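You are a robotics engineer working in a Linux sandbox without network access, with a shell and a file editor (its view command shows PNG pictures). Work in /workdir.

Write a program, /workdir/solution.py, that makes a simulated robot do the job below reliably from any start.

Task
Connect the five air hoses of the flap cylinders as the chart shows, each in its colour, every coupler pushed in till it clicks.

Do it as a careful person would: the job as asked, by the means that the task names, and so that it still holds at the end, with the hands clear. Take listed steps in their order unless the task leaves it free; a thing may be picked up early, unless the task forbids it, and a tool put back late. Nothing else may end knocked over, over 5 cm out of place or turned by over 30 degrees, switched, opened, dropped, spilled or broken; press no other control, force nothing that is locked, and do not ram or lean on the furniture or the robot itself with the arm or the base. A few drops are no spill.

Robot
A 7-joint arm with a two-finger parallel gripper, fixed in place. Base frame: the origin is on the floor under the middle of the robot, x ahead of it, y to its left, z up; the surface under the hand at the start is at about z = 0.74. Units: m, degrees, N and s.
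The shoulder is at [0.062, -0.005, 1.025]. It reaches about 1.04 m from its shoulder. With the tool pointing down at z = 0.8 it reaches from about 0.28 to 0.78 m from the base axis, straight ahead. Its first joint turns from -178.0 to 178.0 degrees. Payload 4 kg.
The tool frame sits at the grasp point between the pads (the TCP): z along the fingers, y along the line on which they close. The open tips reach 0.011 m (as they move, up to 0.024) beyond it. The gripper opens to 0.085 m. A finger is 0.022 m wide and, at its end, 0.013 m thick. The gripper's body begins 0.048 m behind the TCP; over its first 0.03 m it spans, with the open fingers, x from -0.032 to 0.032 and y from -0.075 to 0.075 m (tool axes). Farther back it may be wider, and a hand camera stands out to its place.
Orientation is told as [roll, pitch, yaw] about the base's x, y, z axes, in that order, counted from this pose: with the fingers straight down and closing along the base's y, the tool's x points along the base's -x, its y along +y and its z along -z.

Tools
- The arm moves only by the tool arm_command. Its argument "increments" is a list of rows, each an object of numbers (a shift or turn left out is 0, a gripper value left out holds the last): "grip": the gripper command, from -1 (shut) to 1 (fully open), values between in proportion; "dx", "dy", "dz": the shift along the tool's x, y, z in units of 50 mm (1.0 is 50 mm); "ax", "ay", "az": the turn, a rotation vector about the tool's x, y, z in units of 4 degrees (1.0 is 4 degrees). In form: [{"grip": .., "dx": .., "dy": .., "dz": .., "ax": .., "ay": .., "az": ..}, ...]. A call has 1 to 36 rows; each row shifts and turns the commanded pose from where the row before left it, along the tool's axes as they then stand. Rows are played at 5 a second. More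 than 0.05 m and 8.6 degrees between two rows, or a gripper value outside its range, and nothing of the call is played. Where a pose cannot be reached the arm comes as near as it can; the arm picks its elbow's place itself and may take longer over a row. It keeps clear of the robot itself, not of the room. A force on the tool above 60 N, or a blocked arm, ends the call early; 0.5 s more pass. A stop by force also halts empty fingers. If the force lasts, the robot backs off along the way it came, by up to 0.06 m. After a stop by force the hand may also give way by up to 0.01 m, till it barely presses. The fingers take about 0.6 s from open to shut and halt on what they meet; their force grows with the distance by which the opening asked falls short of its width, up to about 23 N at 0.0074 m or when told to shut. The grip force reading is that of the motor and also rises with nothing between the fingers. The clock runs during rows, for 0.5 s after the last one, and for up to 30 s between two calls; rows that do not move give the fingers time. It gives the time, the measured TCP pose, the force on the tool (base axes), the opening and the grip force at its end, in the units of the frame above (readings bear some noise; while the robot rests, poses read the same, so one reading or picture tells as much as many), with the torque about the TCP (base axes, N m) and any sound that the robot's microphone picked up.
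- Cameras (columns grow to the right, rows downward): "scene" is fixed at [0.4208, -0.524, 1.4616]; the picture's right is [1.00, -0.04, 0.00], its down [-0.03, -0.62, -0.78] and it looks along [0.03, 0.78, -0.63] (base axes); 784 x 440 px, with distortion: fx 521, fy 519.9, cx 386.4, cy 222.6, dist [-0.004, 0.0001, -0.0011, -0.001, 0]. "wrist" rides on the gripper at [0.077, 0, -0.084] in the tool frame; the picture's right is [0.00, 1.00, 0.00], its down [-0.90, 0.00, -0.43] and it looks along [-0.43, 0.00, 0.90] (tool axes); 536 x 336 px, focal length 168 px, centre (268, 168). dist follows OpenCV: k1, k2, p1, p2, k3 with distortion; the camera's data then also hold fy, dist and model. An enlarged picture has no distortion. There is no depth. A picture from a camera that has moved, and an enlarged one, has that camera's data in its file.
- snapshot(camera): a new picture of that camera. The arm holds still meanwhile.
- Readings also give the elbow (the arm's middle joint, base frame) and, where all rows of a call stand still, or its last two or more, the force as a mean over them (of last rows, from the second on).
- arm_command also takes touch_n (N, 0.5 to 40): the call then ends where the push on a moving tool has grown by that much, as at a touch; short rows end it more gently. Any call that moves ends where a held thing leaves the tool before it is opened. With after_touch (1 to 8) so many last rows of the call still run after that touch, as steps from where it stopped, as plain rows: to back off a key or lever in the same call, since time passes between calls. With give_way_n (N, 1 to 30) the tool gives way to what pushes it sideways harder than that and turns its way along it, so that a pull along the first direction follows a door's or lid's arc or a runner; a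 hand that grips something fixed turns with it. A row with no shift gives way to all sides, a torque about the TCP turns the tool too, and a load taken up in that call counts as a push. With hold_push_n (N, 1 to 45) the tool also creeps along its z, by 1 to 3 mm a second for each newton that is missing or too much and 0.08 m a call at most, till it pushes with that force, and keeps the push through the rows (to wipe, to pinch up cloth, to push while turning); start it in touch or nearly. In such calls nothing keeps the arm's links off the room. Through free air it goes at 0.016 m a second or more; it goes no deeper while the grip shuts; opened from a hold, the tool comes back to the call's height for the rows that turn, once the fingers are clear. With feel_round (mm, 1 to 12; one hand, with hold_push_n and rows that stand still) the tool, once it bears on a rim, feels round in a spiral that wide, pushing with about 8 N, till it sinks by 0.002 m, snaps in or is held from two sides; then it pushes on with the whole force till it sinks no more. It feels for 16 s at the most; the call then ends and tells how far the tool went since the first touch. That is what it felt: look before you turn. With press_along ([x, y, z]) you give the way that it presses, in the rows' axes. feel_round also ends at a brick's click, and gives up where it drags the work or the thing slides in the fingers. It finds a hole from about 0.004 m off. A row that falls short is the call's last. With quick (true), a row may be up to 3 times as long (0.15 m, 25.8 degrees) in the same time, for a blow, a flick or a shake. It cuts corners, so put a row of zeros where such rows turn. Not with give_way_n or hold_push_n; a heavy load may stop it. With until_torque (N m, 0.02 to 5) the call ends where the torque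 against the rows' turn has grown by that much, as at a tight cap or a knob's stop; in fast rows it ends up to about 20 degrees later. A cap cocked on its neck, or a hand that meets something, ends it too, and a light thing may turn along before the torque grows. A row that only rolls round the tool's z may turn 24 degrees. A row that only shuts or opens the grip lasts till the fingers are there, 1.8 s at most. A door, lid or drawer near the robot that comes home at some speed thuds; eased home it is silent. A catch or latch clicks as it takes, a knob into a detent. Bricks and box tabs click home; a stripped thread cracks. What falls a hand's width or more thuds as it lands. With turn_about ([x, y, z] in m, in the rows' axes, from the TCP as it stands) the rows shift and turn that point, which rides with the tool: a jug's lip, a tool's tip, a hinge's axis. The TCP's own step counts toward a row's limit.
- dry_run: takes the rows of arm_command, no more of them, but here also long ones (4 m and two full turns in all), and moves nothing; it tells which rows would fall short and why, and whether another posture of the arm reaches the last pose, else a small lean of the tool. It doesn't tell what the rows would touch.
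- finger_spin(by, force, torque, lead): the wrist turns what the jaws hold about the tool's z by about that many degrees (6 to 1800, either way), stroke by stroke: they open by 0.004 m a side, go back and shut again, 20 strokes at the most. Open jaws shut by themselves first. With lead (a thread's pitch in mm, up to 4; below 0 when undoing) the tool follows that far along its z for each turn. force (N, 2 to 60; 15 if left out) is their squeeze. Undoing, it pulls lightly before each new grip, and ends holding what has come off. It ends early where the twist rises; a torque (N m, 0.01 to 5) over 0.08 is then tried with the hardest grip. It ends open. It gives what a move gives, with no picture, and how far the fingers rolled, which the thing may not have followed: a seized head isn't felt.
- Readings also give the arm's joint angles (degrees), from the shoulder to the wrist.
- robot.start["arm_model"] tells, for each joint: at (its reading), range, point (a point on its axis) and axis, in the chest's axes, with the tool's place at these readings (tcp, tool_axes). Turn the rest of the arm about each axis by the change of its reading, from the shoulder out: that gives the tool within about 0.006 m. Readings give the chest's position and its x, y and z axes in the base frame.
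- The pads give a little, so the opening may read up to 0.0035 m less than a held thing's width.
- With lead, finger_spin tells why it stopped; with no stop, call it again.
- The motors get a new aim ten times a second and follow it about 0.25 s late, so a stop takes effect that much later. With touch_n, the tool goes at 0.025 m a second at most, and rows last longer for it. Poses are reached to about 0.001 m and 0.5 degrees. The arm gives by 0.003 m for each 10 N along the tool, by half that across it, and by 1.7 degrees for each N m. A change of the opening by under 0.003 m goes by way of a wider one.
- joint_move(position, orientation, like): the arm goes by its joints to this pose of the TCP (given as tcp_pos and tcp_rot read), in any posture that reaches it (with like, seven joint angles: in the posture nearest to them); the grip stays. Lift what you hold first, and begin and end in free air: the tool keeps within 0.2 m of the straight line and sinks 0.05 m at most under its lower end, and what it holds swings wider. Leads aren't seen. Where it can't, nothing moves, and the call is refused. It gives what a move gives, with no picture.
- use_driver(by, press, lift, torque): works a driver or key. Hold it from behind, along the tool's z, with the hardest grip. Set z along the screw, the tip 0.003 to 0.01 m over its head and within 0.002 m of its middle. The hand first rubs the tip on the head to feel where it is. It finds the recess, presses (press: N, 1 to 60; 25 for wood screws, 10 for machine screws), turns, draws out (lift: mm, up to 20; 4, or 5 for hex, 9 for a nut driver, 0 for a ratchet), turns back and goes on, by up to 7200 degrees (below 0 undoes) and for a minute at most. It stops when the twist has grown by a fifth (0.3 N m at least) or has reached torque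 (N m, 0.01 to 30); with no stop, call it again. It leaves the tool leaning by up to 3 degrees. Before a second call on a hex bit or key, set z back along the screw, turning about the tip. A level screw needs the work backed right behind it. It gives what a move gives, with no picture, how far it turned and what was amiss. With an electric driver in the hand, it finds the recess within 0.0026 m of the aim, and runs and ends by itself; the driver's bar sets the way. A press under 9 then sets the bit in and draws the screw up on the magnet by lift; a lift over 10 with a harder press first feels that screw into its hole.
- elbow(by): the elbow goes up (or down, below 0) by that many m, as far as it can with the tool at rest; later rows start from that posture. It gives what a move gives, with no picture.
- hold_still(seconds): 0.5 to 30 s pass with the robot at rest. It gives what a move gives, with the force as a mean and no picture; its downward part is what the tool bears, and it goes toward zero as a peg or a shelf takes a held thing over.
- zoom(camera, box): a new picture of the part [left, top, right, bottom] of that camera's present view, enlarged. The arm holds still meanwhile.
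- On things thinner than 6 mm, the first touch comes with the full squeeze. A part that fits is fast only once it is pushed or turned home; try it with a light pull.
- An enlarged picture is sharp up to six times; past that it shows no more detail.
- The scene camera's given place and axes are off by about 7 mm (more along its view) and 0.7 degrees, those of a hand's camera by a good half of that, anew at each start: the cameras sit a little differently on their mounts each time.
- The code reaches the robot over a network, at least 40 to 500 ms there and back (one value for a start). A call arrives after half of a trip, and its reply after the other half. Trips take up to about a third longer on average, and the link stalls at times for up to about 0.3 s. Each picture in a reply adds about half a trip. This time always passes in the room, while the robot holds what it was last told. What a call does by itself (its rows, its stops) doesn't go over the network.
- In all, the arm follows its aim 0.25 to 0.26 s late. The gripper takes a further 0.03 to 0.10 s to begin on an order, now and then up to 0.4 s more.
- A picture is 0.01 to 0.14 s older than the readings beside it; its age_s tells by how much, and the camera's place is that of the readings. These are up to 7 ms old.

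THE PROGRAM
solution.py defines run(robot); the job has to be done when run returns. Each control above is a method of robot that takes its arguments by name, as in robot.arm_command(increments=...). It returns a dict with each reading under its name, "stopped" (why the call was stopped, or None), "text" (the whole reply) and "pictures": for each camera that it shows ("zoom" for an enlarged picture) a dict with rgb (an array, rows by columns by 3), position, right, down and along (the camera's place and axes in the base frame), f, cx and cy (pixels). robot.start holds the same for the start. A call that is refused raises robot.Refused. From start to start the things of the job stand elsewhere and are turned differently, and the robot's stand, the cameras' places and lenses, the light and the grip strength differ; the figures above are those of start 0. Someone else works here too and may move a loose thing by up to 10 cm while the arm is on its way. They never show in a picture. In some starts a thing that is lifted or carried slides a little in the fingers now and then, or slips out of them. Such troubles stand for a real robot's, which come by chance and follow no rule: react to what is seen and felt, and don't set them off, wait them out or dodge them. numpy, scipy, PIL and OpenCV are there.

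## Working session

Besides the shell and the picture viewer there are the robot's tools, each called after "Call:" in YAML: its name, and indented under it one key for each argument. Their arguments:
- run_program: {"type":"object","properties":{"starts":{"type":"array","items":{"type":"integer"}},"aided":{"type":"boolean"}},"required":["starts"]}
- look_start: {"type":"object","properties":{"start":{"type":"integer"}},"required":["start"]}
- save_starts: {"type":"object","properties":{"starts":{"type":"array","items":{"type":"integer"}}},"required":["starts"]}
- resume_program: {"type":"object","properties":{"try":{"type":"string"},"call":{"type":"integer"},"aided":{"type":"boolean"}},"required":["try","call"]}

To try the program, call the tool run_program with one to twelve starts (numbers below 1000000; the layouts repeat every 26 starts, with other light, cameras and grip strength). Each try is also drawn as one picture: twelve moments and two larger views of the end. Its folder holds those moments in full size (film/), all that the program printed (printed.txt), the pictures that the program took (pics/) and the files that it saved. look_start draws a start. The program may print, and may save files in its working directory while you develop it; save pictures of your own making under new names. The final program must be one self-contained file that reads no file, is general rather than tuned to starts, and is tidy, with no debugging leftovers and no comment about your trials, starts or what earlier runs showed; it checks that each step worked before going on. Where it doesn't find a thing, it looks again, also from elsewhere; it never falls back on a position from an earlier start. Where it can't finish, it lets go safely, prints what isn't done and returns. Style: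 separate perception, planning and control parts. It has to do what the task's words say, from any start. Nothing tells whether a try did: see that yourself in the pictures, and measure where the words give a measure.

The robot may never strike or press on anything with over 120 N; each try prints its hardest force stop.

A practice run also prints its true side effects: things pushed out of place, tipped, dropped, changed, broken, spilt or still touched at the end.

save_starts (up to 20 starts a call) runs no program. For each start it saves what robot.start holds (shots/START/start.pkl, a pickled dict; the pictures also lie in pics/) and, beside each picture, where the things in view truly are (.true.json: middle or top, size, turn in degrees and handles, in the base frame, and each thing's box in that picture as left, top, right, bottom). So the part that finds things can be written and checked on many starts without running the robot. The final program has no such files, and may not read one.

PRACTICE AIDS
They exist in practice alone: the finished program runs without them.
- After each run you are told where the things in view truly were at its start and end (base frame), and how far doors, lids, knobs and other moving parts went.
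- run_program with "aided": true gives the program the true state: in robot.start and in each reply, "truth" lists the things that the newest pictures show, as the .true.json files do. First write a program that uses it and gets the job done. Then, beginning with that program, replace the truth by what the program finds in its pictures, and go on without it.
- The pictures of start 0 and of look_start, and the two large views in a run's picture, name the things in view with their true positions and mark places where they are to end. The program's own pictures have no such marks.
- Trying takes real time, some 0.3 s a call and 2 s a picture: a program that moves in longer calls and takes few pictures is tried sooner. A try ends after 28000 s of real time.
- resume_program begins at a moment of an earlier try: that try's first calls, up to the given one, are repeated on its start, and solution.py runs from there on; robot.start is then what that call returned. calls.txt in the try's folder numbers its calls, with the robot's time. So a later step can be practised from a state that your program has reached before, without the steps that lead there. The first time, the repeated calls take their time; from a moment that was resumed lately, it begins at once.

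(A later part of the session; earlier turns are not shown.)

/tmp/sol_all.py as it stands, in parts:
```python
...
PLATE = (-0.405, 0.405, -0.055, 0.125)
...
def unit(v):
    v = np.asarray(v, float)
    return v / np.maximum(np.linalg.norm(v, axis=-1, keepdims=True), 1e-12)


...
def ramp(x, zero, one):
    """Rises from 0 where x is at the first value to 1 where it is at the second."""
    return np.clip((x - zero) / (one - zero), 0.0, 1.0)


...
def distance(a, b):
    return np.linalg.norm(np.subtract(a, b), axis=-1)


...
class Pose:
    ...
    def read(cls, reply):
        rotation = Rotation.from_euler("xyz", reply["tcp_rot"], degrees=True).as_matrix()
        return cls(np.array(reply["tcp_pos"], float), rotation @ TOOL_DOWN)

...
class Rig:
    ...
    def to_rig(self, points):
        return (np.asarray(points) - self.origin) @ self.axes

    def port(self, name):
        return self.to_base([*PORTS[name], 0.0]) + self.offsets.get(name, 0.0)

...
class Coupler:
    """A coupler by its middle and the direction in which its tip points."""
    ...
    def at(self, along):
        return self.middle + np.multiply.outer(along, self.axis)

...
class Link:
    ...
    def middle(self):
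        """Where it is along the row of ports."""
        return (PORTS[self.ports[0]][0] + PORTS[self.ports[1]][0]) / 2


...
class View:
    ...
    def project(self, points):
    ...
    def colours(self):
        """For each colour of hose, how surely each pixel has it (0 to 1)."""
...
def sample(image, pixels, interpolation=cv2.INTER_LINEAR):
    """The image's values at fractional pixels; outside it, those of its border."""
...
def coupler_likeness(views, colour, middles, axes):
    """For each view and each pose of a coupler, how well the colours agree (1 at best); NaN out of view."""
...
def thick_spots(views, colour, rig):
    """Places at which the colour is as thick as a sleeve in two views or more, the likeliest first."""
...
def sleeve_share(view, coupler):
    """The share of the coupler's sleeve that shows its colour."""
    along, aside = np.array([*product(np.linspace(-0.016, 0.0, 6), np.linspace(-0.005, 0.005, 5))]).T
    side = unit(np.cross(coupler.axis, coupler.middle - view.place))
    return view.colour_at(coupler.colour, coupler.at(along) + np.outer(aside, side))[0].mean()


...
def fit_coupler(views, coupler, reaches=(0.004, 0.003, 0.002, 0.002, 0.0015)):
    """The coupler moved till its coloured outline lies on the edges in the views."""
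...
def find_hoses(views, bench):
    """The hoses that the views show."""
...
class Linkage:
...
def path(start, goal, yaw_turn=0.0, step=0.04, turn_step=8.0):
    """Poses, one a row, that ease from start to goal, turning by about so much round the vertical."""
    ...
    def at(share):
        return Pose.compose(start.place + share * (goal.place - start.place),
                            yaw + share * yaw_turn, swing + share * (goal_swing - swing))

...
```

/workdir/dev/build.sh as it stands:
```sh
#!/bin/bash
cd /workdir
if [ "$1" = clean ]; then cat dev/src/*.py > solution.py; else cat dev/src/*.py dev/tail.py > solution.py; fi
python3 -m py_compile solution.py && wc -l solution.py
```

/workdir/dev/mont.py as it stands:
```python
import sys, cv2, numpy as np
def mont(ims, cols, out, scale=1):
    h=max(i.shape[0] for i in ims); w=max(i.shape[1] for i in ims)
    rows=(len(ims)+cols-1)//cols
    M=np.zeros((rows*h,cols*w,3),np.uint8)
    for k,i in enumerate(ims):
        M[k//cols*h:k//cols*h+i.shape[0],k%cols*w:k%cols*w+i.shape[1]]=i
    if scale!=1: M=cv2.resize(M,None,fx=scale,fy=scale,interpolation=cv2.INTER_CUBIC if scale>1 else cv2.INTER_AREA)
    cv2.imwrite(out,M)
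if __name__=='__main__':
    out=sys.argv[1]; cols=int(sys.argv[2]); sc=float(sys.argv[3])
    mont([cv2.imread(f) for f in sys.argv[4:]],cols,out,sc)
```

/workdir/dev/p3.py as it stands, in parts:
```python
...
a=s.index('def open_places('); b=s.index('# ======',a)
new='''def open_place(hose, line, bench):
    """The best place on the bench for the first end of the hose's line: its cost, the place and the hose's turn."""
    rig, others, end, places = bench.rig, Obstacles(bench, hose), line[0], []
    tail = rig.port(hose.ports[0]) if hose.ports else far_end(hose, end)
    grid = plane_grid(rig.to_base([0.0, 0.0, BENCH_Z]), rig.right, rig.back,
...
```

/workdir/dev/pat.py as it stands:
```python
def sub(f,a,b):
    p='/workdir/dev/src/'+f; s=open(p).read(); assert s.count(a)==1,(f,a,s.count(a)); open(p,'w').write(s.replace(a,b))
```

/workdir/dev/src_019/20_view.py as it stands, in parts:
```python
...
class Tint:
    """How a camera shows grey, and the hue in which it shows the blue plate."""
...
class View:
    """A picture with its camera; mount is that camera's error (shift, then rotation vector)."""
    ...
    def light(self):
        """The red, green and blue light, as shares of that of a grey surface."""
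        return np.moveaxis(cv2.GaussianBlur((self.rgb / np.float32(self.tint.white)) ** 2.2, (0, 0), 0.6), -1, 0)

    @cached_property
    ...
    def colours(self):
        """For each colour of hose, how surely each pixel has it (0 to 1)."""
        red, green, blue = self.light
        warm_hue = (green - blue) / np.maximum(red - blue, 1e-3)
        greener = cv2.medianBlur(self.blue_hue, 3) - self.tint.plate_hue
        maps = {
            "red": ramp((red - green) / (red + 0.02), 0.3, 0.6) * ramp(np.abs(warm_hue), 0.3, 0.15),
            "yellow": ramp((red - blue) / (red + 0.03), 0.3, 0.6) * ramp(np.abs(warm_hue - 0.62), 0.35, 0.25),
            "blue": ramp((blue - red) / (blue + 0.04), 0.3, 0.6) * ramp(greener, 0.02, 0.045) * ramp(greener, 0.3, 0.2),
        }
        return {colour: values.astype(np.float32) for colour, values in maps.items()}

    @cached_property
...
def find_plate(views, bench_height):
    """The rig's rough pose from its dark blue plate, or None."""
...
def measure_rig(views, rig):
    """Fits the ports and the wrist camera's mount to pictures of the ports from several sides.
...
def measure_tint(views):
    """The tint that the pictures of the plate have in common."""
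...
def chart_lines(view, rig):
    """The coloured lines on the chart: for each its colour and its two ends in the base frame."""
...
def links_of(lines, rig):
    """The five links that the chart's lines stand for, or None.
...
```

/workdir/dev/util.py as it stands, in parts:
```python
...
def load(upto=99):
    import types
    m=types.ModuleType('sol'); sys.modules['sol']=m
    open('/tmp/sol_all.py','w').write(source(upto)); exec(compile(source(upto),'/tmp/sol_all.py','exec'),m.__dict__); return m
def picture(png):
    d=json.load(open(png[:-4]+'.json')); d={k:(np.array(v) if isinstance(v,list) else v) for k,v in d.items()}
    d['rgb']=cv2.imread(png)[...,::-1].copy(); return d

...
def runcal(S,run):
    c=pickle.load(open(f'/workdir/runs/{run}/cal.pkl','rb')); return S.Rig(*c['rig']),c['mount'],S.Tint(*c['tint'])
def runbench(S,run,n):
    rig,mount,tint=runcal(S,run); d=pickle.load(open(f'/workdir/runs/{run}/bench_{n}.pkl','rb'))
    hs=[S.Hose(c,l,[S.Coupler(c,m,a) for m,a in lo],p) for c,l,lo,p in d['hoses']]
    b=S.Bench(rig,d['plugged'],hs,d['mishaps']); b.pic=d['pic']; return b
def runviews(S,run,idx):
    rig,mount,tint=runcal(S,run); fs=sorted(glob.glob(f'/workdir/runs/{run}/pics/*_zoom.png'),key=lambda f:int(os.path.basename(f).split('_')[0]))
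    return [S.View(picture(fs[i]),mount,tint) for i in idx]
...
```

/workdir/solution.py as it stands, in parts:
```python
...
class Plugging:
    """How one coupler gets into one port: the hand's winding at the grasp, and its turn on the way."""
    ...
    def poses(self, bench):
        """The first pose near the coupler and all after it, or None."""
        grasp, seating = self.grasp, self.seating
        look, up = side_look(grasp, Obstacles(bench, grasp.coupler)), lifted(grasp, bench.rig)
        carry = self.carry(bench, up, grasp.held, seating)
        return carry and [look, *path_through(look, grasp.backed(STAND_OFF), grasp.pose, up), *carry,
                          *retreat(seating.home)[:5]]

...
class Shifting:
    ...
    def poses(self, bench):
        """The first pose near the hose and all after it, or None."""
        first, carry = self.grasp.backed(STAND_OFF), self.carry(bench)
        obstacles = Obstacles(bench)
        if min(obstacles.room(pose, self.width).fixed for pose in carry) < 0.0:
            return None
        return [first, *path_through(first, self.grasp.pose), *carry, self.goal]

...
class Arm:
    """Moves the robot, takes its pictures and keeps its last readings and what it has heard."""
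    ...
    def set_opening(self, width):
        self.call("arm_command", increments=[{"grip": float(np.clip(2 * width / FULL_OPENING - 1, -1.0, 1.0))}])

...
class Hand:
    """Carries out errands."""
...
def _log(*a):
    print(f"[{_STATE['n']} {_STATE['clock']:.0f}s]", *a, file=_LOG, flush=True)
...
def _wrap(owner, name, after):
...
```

View /tmp/a.png

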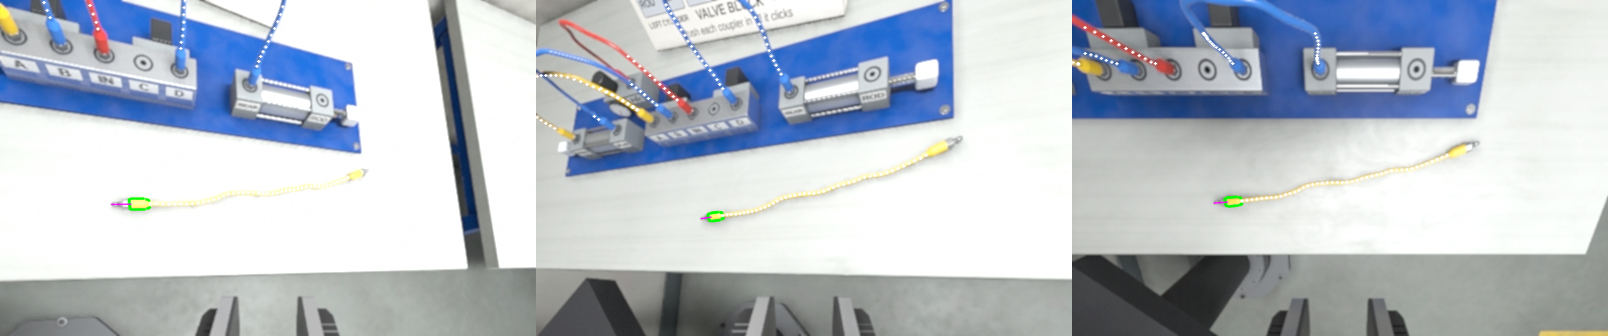

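```bash
cd /workdir/dev && cat > t51.py <<'EOF'
from util import *
S=load(); np.set_printoptions(suppress=True,linewidth=220,precision=2)
run,n=sys.argv[1],int(sys.argv[2]); b=runbench(S,run,n); vs=runviews(S,run,range(b.pic-3,b.pic))
h=[h for h in b.hoses if h.colour=='yellow' and not h.ports][0]; line=h.line
print('tint',vs[0].tint, len(line))
axis=S.unit(line[-1]-line[-3]); g=S.Coupler('yellow',line[-1]-S.CONE_BACK*axis,axis)
c=S.fit_coupler(vs,g,(0.006,0.004,0.003,0.002,0.002,0.0015))
print(b.rig.to_rig(c.middle),c.axis@b.rig.axes,S.coupler_likeness(vs,'yellow',c.middle[None],c.axis[None])[:,0],[S.sleeve_share(v,c) for v in vs])
print([b.rig.to_rig(p) for p in S.thick_spots(vs,'yellow',b.rig)])
tiles=[]
for v in vs:
    p=v.project(g.middle).round().astype(int); sl=np.s_[p[1]-20:p[1]+20,p[0]-50:p[0]+30]
    tiles.append(np.vstack([v.rgb[sl][...,::-1],np.repeat(255*v.colours['yellow'][sl][...,None],3,2)]).astype(np.uint8))
    print(S.sample(v.rgb,v.project(c.at(np.array([-0.008])))), S.sample(v.rgb,v.project(line[10:40:10])).tolist())
cv2.imwrite('/tmp/a.png',cv2.resize(np.hstack(tiles),None,fx=6,fy=6,interpolation=cv2.INTER_NEAREST))
EOF
python3 t51.py 022_start43 271; for d in ../runs/0{18,19,22}_*; do python3 -c "
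import pickle,sys,numpy as np
c=pickle.load(open('$d/cal.pkl','rb')); print('$(basename $d)'[:3]+'_'+'$(basename $d)'[9:], np.round(c['tint'][0]).astype(int), round(c['tint'][1],2), end=' | ')"; done
```

```text
tint Tint(white=array([207.5, 211.5, 210.5], dtype=float32), plate_hue=0.15714895725250244) 43
[ 0.4  -0.09 -0.04] [0.93 0.37 0.02] [0.42 0.63 0.79] [np.float32(0.43410423), np.float32(0.6357661), np.float32(0.7489109)]
[array([-0.09,  0.  ,  0.01]), array([-0.09, -0.  ,  0.02]), array([ 0.03, -0.17, -0.05]), array([-0.08, -0.  ,  0.03]), array([ 0.38, -0.1 , -0.05]), array([ 0.05, -0.17, -0.04])]
[[255.   255.   140.41]] [[254.505859375, 253.162109375, 176.1455078125], [254.796875, 253.46875, 180.078125], [253.375, 250.765625, 157.5]]
[[255.   254.72 148.66]] [[250.6875, 234.375, 133.625], [254.9375, 245.453125, 142.125], [253.65234375, 242.859375, 163.6875]]
[[255.   254.1  128.82]] [[254.1875, 228.3984375, 142.81640625], [250.93359375, 230.80859375, 134.68359375], [254.03515625, 240.115234375, 171.46875]]
018_10 [145 149 148] 0.15 | 018_11 [188 199 198] 0.15 | 018_14 [135 136 138] 0.14 | 018_16 [164 170 168] 0.15 | 018_17 [154 154 149] 0.15 | 018_19 [172 178 176] 0.15 | 018_2 [172 181 186] 0.15 | 018_20 [143 146 140] 0.15 | 018_3 [140 151 153] 0.15 | 018_5 [154 160 149] 0.15 | 018_6 [182 182 172] 0.15 | 018_7 [142 154 158] 0.15 | 019_1 [176 178 167] 0.15 | 019_13 [148 152 156] 0.15 | 019_15 [156 158 155] 0.15 | 019_17 [154 154 149] 0.15 | 019_18 [144 142 128] 0.14 | 019_19 [172 177 176] 0.15 | 019_22 [148 154 158] 0.15 | 019_23 [150 148 142] 0.15 | 019_24 [168 172 172] 0.15 | 019_25 [176 184 184] 0.15 | 019_4 [142 139 130] 0.14 | 019_9 [123 131 130] 0.14 | 022_26 [144 150 148] 0.15 | 022_31 [200 206 196] 0.16 | 022_34 [153 157 152] 0.15 | 022_38 [176 185 190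] 0.15 | 022_39 [166 163 157] 0.15 | 022_41 [134 144 144] 0.14 | 022_42 [145 150 149] 0.15 | 022_43 [208 212 210] 0.16 | 022_44 [161 170 171] 0.15 | 022_49 [145 143 134] 0.14 | 022_50 [154 156 148] 0.15 | 022_51 [142 145 142] 0.15 | 
```

View /tmp/a.png

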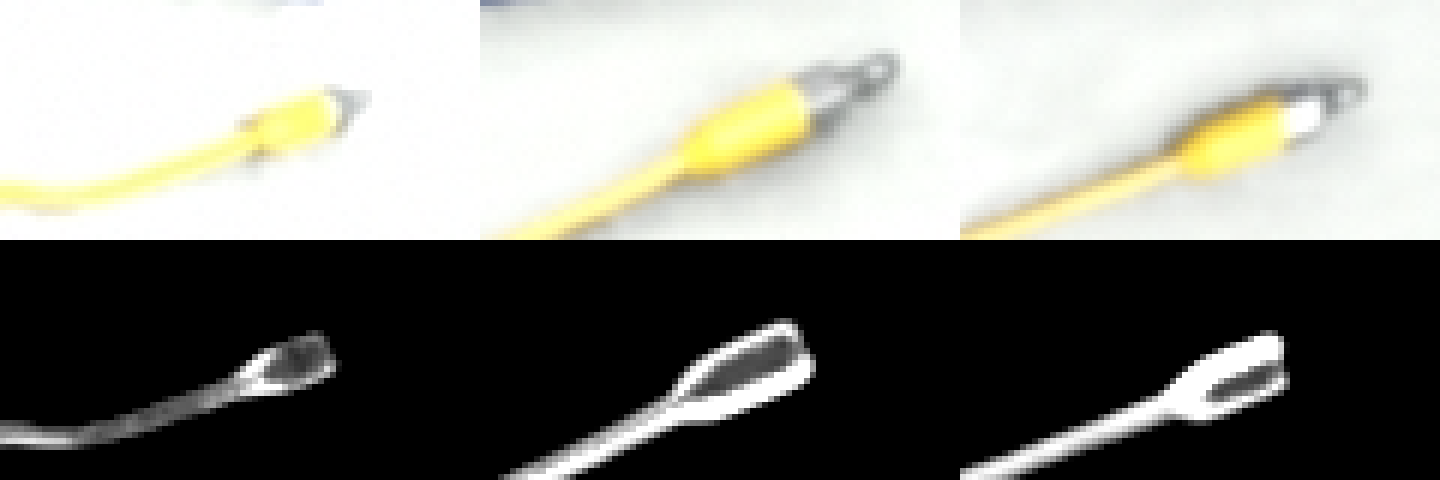

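```bash
cd /workdir/dev && cp -r src /tmp/src_before && python3 - <<'EOF'
from pat import sub
sub('20_view.py','''        return np.moveaxis(cv2.GaussianBlur((self.rgb / np.float32(self.tint.white)) ** 2.2, (0, 0), 0.6), -1, 0)
''','''        white = np.float32(self.tint.white)
        shares = np.minimum(self.rgb / white, 255 / white.max())
        return np.moveaxis(cv2.GaussianBlur(shares ** 2.2, (0, 0), 0.6), -1, 0)
''')
sub('20_view.py','''        """For each colour of hose, how surely each pixel has it (0 to 1)."""
        red, green, blue = self.light
''','''        """For each colour of hose, how surely each pixel has it (0 to 1). Glare pales a colour and makes it greener."""
        red, green, blue = self.light
        glare = ramp(self.rgb.max(axis=2), 235, 250)
''')
sub('20_view.py','''            "red": ramp((red - green) / (red + 0.02), 0.3, 0.6) * ramp(np.abs(warm_hue), 0.3, 0.15),
            "yellow": ramp((red - blue) / (red + 0.03), 0.3, 0.6) * ramp(np.abs(warm_hue - 0.62), 0.35, 0.25),
            "blue": ramp((blue - red) / (blue + 0.04), 0.3, 0.6) * ramp(greener, 0.02, 0.045) * ramp(greener, 0.3, 0.2),
''','''            "red": ramp((red - green) / (red + 0.02), 0.3, 0.6) * ramp(np.abs(warm_hue), 0.3, 0.15),
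            "yellow": (ramp((red - blue) / (red + 0.03) + 0.12 * glare, 0.3, 0.6)
                       * ramp(warm_hue, 0.27, 0.37) * ramp(warm_hue - 0.3 * glare, 0.97, 0.87)),
            "blue": (ramp((blue - red) / (blue + 0.04), 0.3, 0.6)
                     * ramp(greener, 0.02, 0.045) * ramp(greener - 0.3 * glare, 0.3, 0.2)),
''')
EOF
cat > t52.py <<'EOF'
from util import *
import util, types
from multiprocessing import Pool
cv2.setNumThreads(1)
def loadfrom(d,name):
    m=types.ModuleType(name); sys.modules[name]=m
    exec(compile(''.join(open(f).read() for f in sorted(glob.glob(d+'/*.py'))),name,'exec'),m.__dict__); return m
A,B=loadfrom('/tmp/src_before','old'),loadfrom('/workdir/dev/src','new')
def work(job):
    run,n,gain=job; out=[]
    for S in (A,B):
        b=runbench(S,run,n); vs=runviews(S,run,range(b.pic-3,b.pic)); rig,mount,tint=runcal(S,run)
        tint=S.Tint(np.minimum(tint.white*gain,238),tint.plate_hue)
        vs=[S.View({**v.picture,'rgb':np.clip(v.rgb*gain,0,255).round()},mount,tint) for v in vs]
        hs=S.find_hoses(vs,b); out.append((sum(len(h.loose) for h in hs),sum(h.whole for h in hs),len(hs)))
    return out
if __name__=='__main__':
    for run,gains in (('022_start43',(1,1.1,1.2)),('022_start31',(1,1.2)),('019_start9',(1,0.75))):
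        ns=sorted(int(f.split('_')[-1][:-4]) for f in glob.glob(f'/workdir/runs/{run}/bench_*'))[::2]
        for g in gains:
            with Pool(2) as p: r=np.array(p.map(work,[(run,n,g) for n in ns]))
            print(run,g,'old loose/whole/hoses',r[:,0].sum(0),'new',r[:,1].sum(0),flush=True)
EOF
time python3 t52.py
```

```text
022_start43 1 old loose/whole/hoses [23 11 36] new [28 14 38]
022_start43 1.1 old loose/whole/hoses [14  6 32] new [28 14 38]
022_start43 1.2 old loose/whole/hoses [ 7  5 26] new [29 13 40]
022_start31 1 old loose/whole/hoses [21 10 23] new [21 10 23]
022_start31 1.2 old loose/whole/hoses [12  6 18] new [22 10 24]
019_start9 1 old loose/whole/hoses [24 12 26] new [24 12 26]
019_start9 0.75 old loose/whole/hoses [24 12 26] new [24 12 26]
real	2m32.944s
user	4m22.132s
sys	0m2.423s
```

```bash
cd /workdir/dev && grep -n "glare" src/20_view.py | cut -c1-140 && grep -n "pads_end" src/70_hand.py | head -2 && cat > t53.py <<'EOF'
from util import *
from multiprocessing import Pool
cv2.setNumThreads(1)
S=load()
def gained(p,g): return {**p,'rgb':np.clip(p['rgb']*g,0,255).round()}
def work(job):
    run,g=job; st=int(run.split('start')[1]); rig,mount,tint=runcal(S,run)
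    fs=sorted(glob.glob(f'/workdir/runs/{run}/pics/*_zoom.png'),key=lambda f:int(os.path.basename(f).split('_')[0]))
    sc=sorted(glob.glob(f'/workdir/runs/{run}/pics/*scene.png')) or glob.glob(f'/workdir/shots/{st%26}/pics/*scene.png')
    rough=S.find_plate([S.View(gained(picture(sc[0]),g))],0.74)
    if rough is None: return f'{run} {g} NO PLATE'
    vs=[S.View(gained(picture(f),g)) for f in fs[:6]]
    r,m,n=S.measure_rig(vs,rough); t=S.measure_tint(vs)
    v=S.View(gained(picture(fs[6]),g),m,t); links=S.links_of(S.chart_lines(v,r),r)
    return f'{run} {g} rough {1000*S.distance(rough.origin,rig.origin):.0f} sightings {n} err {1000*max(S.distance(r.port(p),rig.port(p)) for p in S.PORTS):.2f} tint {t.white} {t.plate_hue:.3f} links {links and sorted(l.colour[0]+":"+"-".join(l.ports) for l in links)}'
if __name__=='__main__':
    jobs=[(r,g) for r,gs in (('022_start43',(1,1.12,1.25)),('022_start31',(1.12,1.25)),('018_start11',(1.3,)),('019_start9',(0.7,)),('019_start18',(0.7,1.6))) for g in gs]
    with Pool(2) as p:
        for line in p.imap(work,jobs): print(line,flush=True)
EOF
time python3 t53.py
```

```text
80:        glare = ramp(self.rgb.max(axis=2), 235, 250)
85:            "yellow": (ramp((red - blue) / (red + 0.03) + 0.12 * glare, 0.3, 0.6)
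86:                       * ramp(warm_hue, 0.27, 0.37) * ramp(warm_hue - 0.3 * glare, 0.97, 0.87)),
88:                     * ramp(greener, 0.02, 0.045) * ramp(greener - 0.3 * glare, 0.3, 0.2)),
81:        arm, pads_end = self.arm, np.array([-0.002, 0.0, PAD_END])
85:            arm.go(arm.pose.shifted(neck - arm.pose.to_base(pads_end)), 0.008)
022_start43 1 rough 30 sightings 30 err 0.00 tint [207.5 211.5 210.5] 0.157 links ['b:D-right REAR', 'b:left REAR-B', 'r:IN-AIR', 'y:C-right ROD', 'y:left ROD-A']
022_start43 1.12 rough 30 sightings 30 err 0.01 tint [203. 208. 206.] 0.155 links ['b:D-right REAR', 'b:left REAR-B', 'r:IN-AIR', 'y:C-right ROD', 'y:left ROD-A']
022_start43 1.25 rough 30 sightings 27 err 0.07 tint [200.5 207.  205. ] 0.154 links ['b:D-right REAR', 'b:left REAR-B', 'r:IN-AIR', 'y:C-right ROD', 'y:left ROD-A']
022_start31 1.12 rough 12 sightings 29 err 0.01 tint [203.5 210.  197. ] 0.155 links ['b:D-right REAR', 'b:left REAR-B', 'r:IN-AIR', 'y:C-right ROD', 'y:left ROD-A']
022_start31 1.25 rough 12 sightings 29 err 0.01 tint [207.5 215.  201.5] 0.154 links ['b:D-right REAR', 'b:left REAR-B', 'r:IN-AIR', 'y:C-right ROD', 'y:left ROD-A']
018_start11 1.3 rough 14 sightings 32 err 0.01 tint [204.5 215.5 214. ] 0.151 links ['b:D-right REAR', 'b:left REAR-B', 'r:IN-AIR', 'y:C-right ROD', 'y:left ROD-A']
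019_start9 0.7 rough 16 sightings 29 err 0.00 tint [86.  91.5 91.5] 0.146 links ['b:D-right REAR', 'b:left REAR-B', 'r:IN-AIR', 'y:C-right ROD', 'y:left ROD-A']
019_start18 0.7 rough 34 sightings 32 err 0.00 tint [101.  100.   90.5] 0.144 links ['b:D-right REAR', 'b:left REAR-B', 'r:IN-AIR', 'y:C-right ROD', 'y:left ROD-A']
019_start18 1.6 rough 34 sightings 32 err 0.02 tint [213. 210. 189.] 0.143 links ['b:D-right REAR', 'b:left REAR-B', 'r:IN-AIR', 'y:C-right ROD', 'y:left ROD-A']
real	0m34.675s
user	1m1.996s
sys	0m0.951s
```

```bash
cd /workdir && cat > dev/sabotage2.py <<'EOF'


# ---- forced faults (development only) ----
_FAULT = {"push": 0, "carry": 0}
_push = Hand.push
def _weak_push(self, way, forces):
    if forces[0] == 16.0:
        _FAULT["push"] += 1
        if _FAULT["push"] % 2:
            _log("FAULT weak push")
            return _push(self, way - 0.0045, (5.0,))
    return _push(self, way, forces)
Hand.push = _weak_push
_wrap(Hand, "push_from_behind", lambda r, *a: r)
_carry, _play = Plugging.carry, Arm.play
def _marked(self, bench, start, held, seating):
    _FAULT["last"] = _carry(self, bench, start, held, seating)
    return _FAULT["last"]
Plugging.carry = _marked
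def _dropping(self, poses, **options):
    if poses is _FAULT.get("last"):
        _FAULT["carry"] += 1
        if _FAULT["carry"] in (3, 6, 9):
            k = int(len(poses) * {3: 0.5, 6: 0.75, 9: 0.9}[_FAULT["carry"]])
            _play(self, poses[:k]); _log("FAULT drop")
            self.set_opening(0.03); self.set_opening(0.0)
            return _play(self, poses[k:])
    return _play(self, poses, **options)
Arm.play = _dropping
EOF
dev/build.sh && cat dev/sabotage2.py >> solution.py && python3 -m py_compile solution.py
```

```text
2178 solution.py
```

Call:
run_program:
  starts: [34,26,43,49,54,55,58,59]
  aided: true

```text
start 34: the program ran to its end; ended at 1289 s after 505 calls; force stops 0; side effects: none; picture: runs/023_start34/film.png
truly, at the start (base frame, m): air hose middle [0.283, 0.249, 0.744]; hose coupler middle [0.153, 0.387, 0.747], turned 47.0 degrees; hose coupler middle [0.406, 0.105, 0.747], turned -140.0 degrees; air hose middle [0.33, 0.418, 0.744]; hose coupler middle [0.195, 0.55, 0.747], turned 52.0 degrees; hose coupler middle [0.459, 0.278, 0.747], turned -140.0 degrees; air hose middle [0.346, 0.284, 0.744]; hose coupler middle [0.239, 0.44, 0.747], turned 35.0 degrees; hose coupler middle [0.446, 0.122, 0.747], turned -148.0 degrees; air hose middle [0.705, 0.042, 0.744]; hose coupler middle [0.567, 0.173, 0.747], turned 53.0 degrees; hose coupler middle [0.836, -0.094, 0.747], turned -139.0 degrees; air hose middle [0.682, -0.074, 0.744]; hose coupler middle [0.514, 0.014, 0.747], turned 63.0 degrees; hose coupler middle [0.846, -0.17, 0.747], turned -120.0 degrees
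truly, at the end (base frame, m): air hose middle [0.581, 0.347, 0.893]; hose coupler middle [0.555, 0.435, 0.801], turned 101.0 degrees; hose coupler middle [0.605, 0.251, 0.801], turned -85.0 degrees; air hose middle [0.521, 0.33, 0.898]; hose coupler middle [0.474, 0.382, 0.801], turned 60.0 degrees; hose coupler middle [0.574, 0.282, 0.801], turned 94.0 degrees; air hose middle [0.472, 0.395, 0.89]; hose coupler middle [0.389, 0.466, 0.801], turned -31.0 degrees; hose coupler middle [0.542, 0.314, 0.801], turned -93.0 degrees; air hose middle [0.696, 0.153, 0.901]; hose coupler middle [0.667, 0.189, 0.801], turned 120.0 degrees; hose coupler middle [0.735, 0.12, 0.801], turned -126.0 degrees; air hose middle [0.73, 0.129, 0.874]; hose coupler middle [0.636, 0.22, 0.801], turned -120.0 degrees; hose coupler middle [0.82, 0.036, 0.801], turned 133.0 degrees
found the rig from 32 sightings of its ports
the chart shows: red hose from IN to AIR; yellow hose from left ROD to A; yellow hose from C to right ROD; blue hose from left REAR to B; blue hose from D to right REAR
a red coupler clicked into IN
a red coupler clicked into AIR
the coupler didn't go into left ROD
a yellow coupler clicked into A
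a yellow coupler clicked into left ROD
the coupler didn't go into B
laid a blue hose out anew
a blue coupler clicked into left REAR
a blue coupler clicked into B
the coupler didn't go into right REAR
a yellow coupler clicked into right ROD
a yellow coupler clicked into C
laid a blue hose out anew
laid a blue hose out anew
a blue coupler clicked into right REAR
a blue coupler clicked into D
done: all five hoses are connected

start 26: the program ran to its end; ended at 1494 s after 545 calls; force stops 0; side effects: none; picture: runs/023_start26/film.png
truly, at the start (base frame, m): air hose middle [0.185, 0.451, 0.744]; hose coupler middle [0.052, 0.586, 0.747], turned 49.0 degrees; hose coupler middle [0.311, 0.309, 0.747], turned -139.0 degrees; air hose middle [0.245, 0.457, 0.744]; hose coupler middle [0.106, 0.586, 0.747], turned 54.0 degrees; hose coupler middle [0.379, 0.322, 0.747], turned -138.0 degrees; air hose middle [0.386, 0.419, 0.744]; hose coupler middle [0.24, 0.54, 0.747], turned 53.0 degrees; hose coupler middle [0.529, 0.294, 0.747], turned -134.0 degrees; air hose middle [0.542, 0.119, 0.745]; hose coupler middle [0.452, 0.286, 0.747], turned 29.0 degrees; hose coupler middle [0.616, -0.055, 0.747], turned -158.0 degrees; air hose middle [0.616, 0.084, 0.744]; hose coupler middle [0.474, 0.209, 0.747], turned 53.0 degrees; hose coupler middle [0.747, -0.054, 0.747], turned -143.0 degrees
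truly, at the end (base frame, m): air hose middle [0.509, 0.487, 0.893]; hose coupler middle [0.484, 0.576, 0.801], turned 88.0 degrees; hose coupler middle [0.534, 0.392, 0.801], turned -87.0 degrees; air hose middle [0.457, 0.473, 0.899]; hose coupler middle [0.403, 0.524, 0.801], turned -20.0 degrees; hose coupler middle [0.502, 0.423, 0.801], turned -173.0 degrees; air hose middle [0.397, 0.532, 0.888]; hose coupler middle [0.318, 0.608, 0.801], turned 52.0 degrees; hose coupler middle [0.471, 0.454, 0.801], turned 170.0 degrees; air hose middle [0.619, 0.292, 0.901]; hose coupler middle [0.665, 0.262, 0.801], turned -161.0 degrees; hose coupler middle [0.596, 0.33, 0.801], turned -122.0 degrees; air hose middle [0.66, 0.271, 0.877]; hose coupler middle [0.565, 0.361, 0.801], turned 28.0 degrees; hose coupler middle [0.749, 0.177, 0.801], turned -155.0 degrees
found the rig from 29 sightings of its ports
the chart shows: red hose from IN to AIR; yellow hose from left ROD to A; yellow hose from C to right ROD; blue hose from left REAR to B; blue hose from D to right REAR
a red coupler clicked into IN
a red coupler clicked into AIR
the coupler didn't go into left ROD
a blue coupler clicked into left REAR
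a blue coupler clicked into B
laid a yellow hose out anew
the coupler didn't go into left ROD
laid a yellow hose out anew
a yellow coupler clicked into left ROD
a yellow coupler clicked into A
the coupler didn't go into right REAR
a yellow coupler clicked into C
a yellow coupler clicked into right ROD
laid a blue hose out anew
the fingers didn't get hold
a blue coupler clicked into right REAR
laid a blue hose out anew
a blue coupler clicked into D
done: all five hoses are connected

start 43: the program ran to its end; ended at 1171 s after 508 calls; force stops 0; side effects: none; picture: runs/023_start43/film.png
truly, at the start (base frame, m): air hose middle [0.243, 0.225, 0.744]; hose coupler middle [0.101, 0.349, 0.747], turned 53.0 degrees; hose coupler middle [0.379, 0.092, 0.747], turned -135.0 degrees; air hose middle [0.419, 0.264, 0.744]; hose coupler middle [0.283, 0.396, 0.747], turned 89.0 degrees; hose coupler middle [0.549, 0.126, 0.747], turned -152.0 degrees; air hose middle [0.302, 0.336, 0.744]; hose coupler middle [0.19, 0.489, 0.747], turned 42.0 degrees; hose coupler middle [0.408, 0.179, 0.747], turned -152.0 degrees; air hose middle [0.638, 0.02, 0.744]; hose coupler middle [0.489, 0.137, 0.747], turned 141.0 degrees; hose coupler middle [0.786, -0.1, 0.747], turned -134.0 degrees; air hose middle [0.62, -0.035, 0.744]; hose coupler middle [0.466, 0.075, 0.747], turned 51.0 degrees; hose coupler middle [0.784, -0.131, 0.747], turned -114.0 degrees
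truly, at the end (base frame, m): air hose middle [0.545, 0.31, 0.894]; hose coupler middle [0.519, 0.399, 0.802], turned 82.0 degrees; hose coupler middle [0.569, 0.216, 0.801], turned -83.0 degrees; air hose middle [0.491, 0.299, 0.899]; hose coupler middle [0.439, 0.347, 0.801], turned 26.0 degrees; hose coupler middle [0.538, 0.246, 0.801], turned -156.0 degrees; air hose middle [0.437, 0.359, 0.889]; hose coupler middle [0.354, 0.431, 0.801], turned -12.0 degrees; hose coupler middle [0.507, 0.278, 0.801], turned -134.0 degrees; air hose middle [0.664, 0.123, 0.901]; hose coupler middle [0.632, 0.154, 0.801], turned 96.0 degrees; hose coupler middle [0.7, 0.085, 0.801], turned -121.0 degrees; air hose middle [0.695, 0.098, 0.877]; hose coupler middle [0.601, 0.184, 0.801], turned 111.0 degrees; hose coupler middle [0.784, 0.0, 0.801], turned -112.0 degrees
found the rig from 29 sightings of its ports
the chart shows: red hose from IN to AIR; yellow hose from C to right ROD; yellow hose from left ROD to A; blue hose from D to right REAR; blue hose from left REAR to B
a red coupler clicked into IN
a red coupler clicked into AIR
the coupler didn't go into A
laid a yellow hose out anew
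a yellow coupler clicked into left ROD
a yellow coupler clicked into A
laid a blue hose out anew
the coupler didn't go into B
laid a blue hose out anew
a blue coupler clicked into left REAR
a blue coupler clicked into B
the coupler didn't go into D
a yellow coupler clicked into right ROD
a yellow coupler clicked into C
laid a blue hose out anew
a blue coupler clicked into right REAR
a blue coupler clicked into D
done: all five hoses are connected

start 49: the program ran to its end; ended at 1017 s after 453 calls; force stops 0; side effects: none; picture: runs/023_start49/film.png
truly, at the start (base frame, m): air hose middle [0.297, 0.547, 0.772]; hose coupler middle [0.13, 0.629, 0.747], turned -121.0 degrees; hose coupler middle [0.474, 0.502, 0.771], turned 93.0 degrees; air hose middle [0.323, 0.315, 0.744]; hose coupler middle [0.205, 0.463, 0.747], turned 34.0 degrees; hose coupler middle [0.449, 0.173, 0.747], turned -135.0 degrees; air hose middle [0.39, 0.385, 0.744]; hose coupler middle [0.26, 0.523, 0.747], turned 52.0 degrees; hose coupler middle [0.515, 0.242, 0.747], turned -144.0 degrees; air hose middle [0.623, 0.091, 0.744]; hose coupler middle [0.484, 0.221, 0.747], turned 53.0 degrees; hose coupler middle [0.755, -0.044, 0.747], turned -138.0 degrees; air hose middle [0.785, 0.019, 0.744]; hose coupler middle [0.653, 0.155, 0.747], turned 45.0 degrees; hose coupler middle [0.911, -0.123, 0.747], turned -138.0 degrees
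truly, at the end (base frame, m): air hose middle [0.582, 0.413, 0.893]; hose coupler middle [0.555, 0.505, 0.801], turned -47.0 degrees; hose coupler middle [0.605, 0.322, 0.801], turned 41.0 degrees; air hose middle [0.524, 0.402, 0.899]; hose coupler middle [0.474, 0.452, 0.801], turned 46.0 degrees; hose coupler middle [0.574, 0.353, 0.801], turned 148.0 degrees; air hose middle [0.469, 0.466, 0.889]; hose coupler middle [0.389, 0.538, 0.801], turned 68.0 degrees; hose coupler middle [0.542, 0.384, 0.801], turned -112.0 degrees; air hose middle [0.702, 0.232, 0.901]; hose coupler middle [0.667, 0.259, 0.801], turned 75.0 degrees; hose coupler middle [0.736, 0.191, 0.801], turned -99.0 degrees; air hose middle [0.724, 0.195, 0.873]; hose coupler middle [0.636, 0.29, 0.801], turned 171.0 degrees; hose coupler middle [0.82, 0.106, 0.801], turned 128.0 degrees
found the rig from 29 sightings of its ports
the chart shows: red hose from IN to AIR; yellow hose from left ROD to A; yellow hose from C to right ROD; blue hose from left REAR to B; blue hose from D to right REAR
laid a red hose out anew
a red coupler clicked into IN
a red coupler clicked into AIR
the coupler didn't go into left ROD
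a yellow coupler clicked into A
a yellow coupler clicked into left ROD
the coupler didn't go into B
a blue coupler clicked into left REAR
laid a blue hose out anew
a blue coupler clicked into B
the coupler didn't go into right ROD
a blue coupler clicked into right REAR
a blue coupler clicked into D
a yellow coupler clicked into right ROD
a yellow coupler clicked into C
done: all five hoses are connected

start 54: the program ran to its end; ended at 1264 s after 486 calls; force stops 0; side effects: none; picture: runs/023_start54/film.png
truly, at the start (base frame, m): air hose middle [0.208, 0.357, 0.744]; hose coupler middle [0.072, 0.489, 0.747], turned 46.0 degrees; hose coupler middle [0.338, 0.218, 0.747], turned -132.0 degrees; air hose middle [0.326, 0.278, 0.744]; hose coupler middle [0.23, 0.441, 0.747], turned 35.0 degrees; hose coupler middle [0.415, 0.11, 0.747], turned -155.0 degrees; air hose middle [0.273, 0.423, 0.744]; hose coupler middle [0.144, 0.562, 0.747], turned 44.0 degrees; hose coupler middle [0.395, 0.277, 0.747], turned -140.0 degrees; air hose middle [0.615, 0.105, 0.744]; hose coupler middle [0.462, 0.217, 0.747], turned 55.0 degrees; hose coupler middle [0.762, -0.014, 0.747], turned -132.0 degrees; air hose middle [0.7, 0.065, 0.744]; hose coupler middle [0.555, 0.188, 0.747], turned 51.0 degrees; hose coupler middle [0.839, -0.064, 0.747], turned -133.0 degrees
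truly, at the end (base frame, m): air hose middle [0.505, 0.419, 0.893]; hose coupler middle [0.534, 0.322, 0.801], turned 126.0 degrees; hose coupler middle [0.484, 0.505, 0.801], turned -34.0 degrees; air hose middle [0.459, 0.406, 0.899]; hose coupler middle [0.403, 0.453, 0.801], turned -15.0 degrees; hose coupler middle [0.503, 0.353, 0.8], turned -156.0 degrees; air hose middle [0.4, 0.464, 0.889]; hose coupler middle [0.319, 0.538, 0.801], turned 8.0 degrees; hose coupler middle [0.472, 0.384, 0.801], turned -139.0 degrees; air hose middle [0.629, 0.229, 0.902]; hose coupler middle [0.596, 0.26, 0.801], turned 78.0 degrees; hose coupler middle [0.665, 0.191, 0.801], turned -100.0 degrees; air hose middle [0.663, 0.203, 0.875]; hose coupler middle [0.565, 0.291, 0.801], turned 46.0 degrees; hose coupler middle [0.749, 0.106, 0.801], turned -99.0 degrees
found the rig from 29 sightings of its ports
the chart shows: red hose from IN to AIR; yellow hose from left ROD to A; yellow hose from C to right ROD; blue hose from left REAR to B; blue hose from D to right REAR
a red coupler clicked into IN
laid a red hose out anew
a red coupler clicked into AIR
the coupler didn't go into A
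a blue coupler clicked into left REAR
a blue coupler clicked into B
there is no room for the fingers
the coupler didn't go into left ROD
laid a yellow hose out anew
a yellow coupler clicked into left ROD
a yellow coupler clicked into A
the coupler didn't go into D
a yellow coupler clicked into right ROD
laid a yellow hose out anew
a yellow coupler clicked into C
a blue coupler clicked into right REAR
a blue coupler clicked into D
done: all five hoses are connected

start 55: the program ran to its end; ended at 1008 s after 436 calls; force stops 0; side effects: none; picture: runs/023_start55/film.png
truly, at the start (base frame, m): air hose middle [0.289, 0.312, 0.744]; hose coupler middle [0.153, 0.445, 0.747], turned 50.0 degrees; hose coupler middle [0.417, 0.173, 0.747], turned -138.0 degrees; air hose middle [0.358, 0.377, 0.744]; hose coupler middle [0.222, 0.509, 0.747], turned 52.0 degrees; hose coupler middle [0.488, 0.239, 0.747], turned -139.0 degrees; air hose middle [0.366, 0.43, 0.744]; hose coupler middle [0.225, 0.557, 0.747], turned 48.0 degrees; hose coupler middle [0.501, 0.297, 0.747], turned -135.0 degrees; air hose middle [0.72, 0.07, 0.744]; hose coupler middle [0.568, 0.183, 0.747], turned 60.0 degrees; hose coupler middle [0.867, -0.05, 0.747], turned -132.0 degrees; air hose middle [0.686, 0.007, 0.744]; hose coupler middle [0.551, 0.14, 0.747], turned 46.0 degrees; hose coupler middle [0.814, -0.133, 0.747], turned -137.0 degrees
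truly, at the end (base frame, m): air hose middle [0.58, 0.416, 0.894]; hose coupler middle [0.555, 0.505, 0.801], turned 76.0 degrees; hose coupler middle [0.605, 0.322, 0.801], turned -88.0 degrees; air hose middle [0.525, 0.41, 0.899]; hose coupler middle [0.473, 0.452, 0.801], turned 107.0 degrees; hose coupler middle [0.574, 0.353, 0.801], turned -119.0 degrees; air hose middle [0.467, 0.461, 0.889]; hose coupler middle [0.389, 0.537, 0.801], turned 25.0 degrees; hose coupler middle [0.543, 0.384, 0.801], turned -157.0 degrees; air hose middle [0.705, 0.227, 0.901]; hose coupler middle [0.667, 0.259, 0.801], turned 74.0 degrees; hose coupler middle [0.735, 0.191, 0.801], turned 174.0 degrees; air hose middle [0.725, 0.198, 0.876]; hose coupler middle [0.636, 0.29, 0.801], turned 113.0 degrees; hose coupler middle [0.82, 0.106, 0.801], turned -115.0 degrees
found the rig from 29 sightings of its ports
the chart shows: red hose from IN to AIR; yellow hose from left ROD to A; yellow hose from C to right ROD; blue hose from left REAR to B; blue hose from D to right REAR
a red coupler clicked into IN
a red coupler clicked into AIR
the coupler didn't go into A
a blue coupler clicked into B
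a blue coupler clicked into left REAR
the coupler didn't go into left ROD
laid a yellow hose out anew
a yellow coupler clicked into left ROD
a yellow coupler clicked into A
the coupler didn't go into D
a blue coupler clicked into D
a blue coupler clicked into right REAR
a yellow coupler clicked into right ROD
a yellow coupler clicked into C
done: all five hoses are connected

start 58: the program ran to its end; ended at 1126 s after 485 calls; force stops 0; side effects: none; picture: runs/023_start58/film.png
truly, at the start (base frame, m): air hose middle [0.217, 0.417, 0.744]; hose coupler middle [0.089, 0.558, 0.747], turned 46.0 degrees; hose coupler middle [0.337, 0.271, 0.747], turned -141.0 degrees; air hose middle [0.333, 0.412, 0.744]; hose coupler middle [0.172, 0.513, 0.747], turned 53.0 degrees; hose coupler middle [0.488, 0.304, 0.747], turned -128.0 degrees; air hose middle [0.282, 0.513, 0.744]; hose coupler middle [0.139, 0.638, 0.747], turned 50.0 degrees; hose coupler middle [0.418, 0.381, 0.747], turned -134.0 degrees; air hose middle [0.577, 0.185, 0.744]; hose coupler middle [0.42, 0.29, 0.747], turned 51.0 degrees; hose coupler middle [0.73, 0.073, 0.747], turned -129.0 degrees; air hose middle [0.588, 0.079, 0.744]; hose coupler middle [0.461, 0.22, 0.747], turned 43.0 degrees; hose coupler middle [0.707, -0.069, 0.747], turned -141.0 degrees
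truly, at the end (base frame, m): air hose middle [0.509, 0.487, 0.893]; hose coupler middle [0.484, 0.576, 0.801], turned 81.0 degrees; hose coupler middle [0.534, 0.392, 0.801], turned -84.0 degrees; air hose middle [0.451, 0.471, 0.899]; hose coupler middle [0.403, 0.523, 0.801], turned 67.0 degrees; hose coupler middle [0.503, 0.423, 0.801], turned 132.0 degrees; air hose middle [0.396, 0.537, 0.889]; hose coupler middle [0.318, 0.608, 0.8], turned 94.0 degrees; hose coupler middle [0.472, 0.455, 0.801], turned -104.0 degrees; air hose middle [0.627, 0.291, 0.901]; hose coupler middle [0.596, 0.33, 0.801], turned -169.0 degrees; hose coupler middle [0.665, 0.261, 0.801], turned -159.0 degrees; air hose middle [0.661, 0.275, 0.877]; hose coupler middle [0.565, 0.361, 0.801], turned 76.0 degrees; hose coupler middle [0.749, 0.177, 0.801], turned -96.0 degrees
found the rig from 29 sightings of its ports
the chart shows: red hose from IN to AIR; yellow hose from C to right ROD; yellow hose from left ROD to A; blue hose from D to right REAR; blue hose from left REAR to B
a red coupler clicked into IN
a red coupler clicked into AIR
the coupler didn't go into left REAR
a yellow coupler clicked into A
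a yellow coupler clicked into left ROD
laid a blue hose out anew
the coupler didn't go into left REAR
a blue coupler clicked into left REAR
a blue coupler clicked into B
the coupler didn't go into D
a yellow coupler clicked into right ROD
a yellow coupler clicked into C
laid a blue hose out anew
a blue coupler clicked into right REAR
laid a blue hose out anew
a blue coupler clicked into D
done: all five hoses are connected

start 59: the program ran to its end; ended at 1489 s after 620 calls; force stops 0; side effects: none; picture: runs/023_start59/film.png
truly, at the start (base frame, m): air hose middle [0.275, 0.471, 0.744]; hose coupler middle [0.136, 0.599, 0.747], turned 51.0 degrees; hose coupler middle [0.407, 0.335, 0.747], turned -140.0 degrees; air hose middle [0.319, 0.528, 0.744]; hose coupler middle [0.196, 0.672, 0.747], turned 42.0 degrees; hose coupler middle [0.452, 0.394, 0.747], turned -131.0 degrees; air hose middle [0.351, 0.437, 0.744]; hose coupler middle [0.241, 0.591, 0.747], turned 32.0 degrees; hose coupler middle [0.467, 0.286, 0.747], turned -143.0 degrees; air hose middle [0.737, 0.098, 0.744]; hose coupler middle [0.622, 0.248, 0.747], turned 44.0 degrees; hose coupler middle [0.846, -0.058, 0.747], turned -148.0 degrees; air hose middle [0.596, 0.065, 0.744]; hose coupler middle [0.457, 0.194, 0.747], turned 48.0 degrees; hose coupler middle [0.729, -0.07, 0.747], turned -135.0 degrees
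truly, at the end (base frame, m): air hose middle [0.578, 0.487, 0.893]; hose coupler middle [0.605, 0.392, 0.801], turned 123.0 degrees; hose coupler middle [0.555, 0.576, 0.801], turned -78.0 degrees; air hose middle [0.522, 0.475, 0.899]; hose coupler middle [0.474, 0.523, 0.801], turned 98.0 degrees; hose coupler middle [0.573, 0.424, 0.801], turned -160.0 degrees; air hose middle [0.47, 0.533, 0.889]; hose coupler middle [0.389, 0.608, 0.801], turned 3.0 degrees; hose coupler middle [0.542, 0.454, 0.801], turned -152.0 degrees; air hose middle [0.7, 0.291, 0.902]; hose coupler middle [0.667, 0.33, 0.801], turned -80.0 degrees; hose coupler middle [0.736, 0.262, 0.801], turned 58.0 degrees; air hose middle [0.729, 0.27, 0.876]; hose coupler middle [0.636, 0.361, 0.801], turned -106.0 degrees; hose coupler middle [0.82, 0.177, 0.801], turned 0.0 degrees
found the rig from 29 sightings of its ports
the chart shows: red hose from IN to AIR; yellow hose from C to right ROD; yellow hose from left ROD to A; blue hose from D to right REAR; blue hose from left REAR to B
the coupler isn't where it was seen
a red coupler clicked into IN
a red coupler clicked into AIR
the coupler didn't go into A
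a yellow coupler clicked into left ROD
a yellow coupler clicked into A
the coupler didn't go into B
a blue coupler clicked into B
a blue coupler clicked into left REAR
the coupler didn't go into right REAR
the coupler didn't go into right ROD
a yellow coupler clicked into C
a yellow coupler clicked into right ROD
the fingers didn't get hold
the fingers didn't get hold
the fingers didn't get hold
the fingers didn't get hold
the fingers didn't get hold
the fingers didn't get hold
laid a blue hose out anew
a blue coupler clicked into right REAR
a blue coupler clicked into D
done: all five hoses are connected
```

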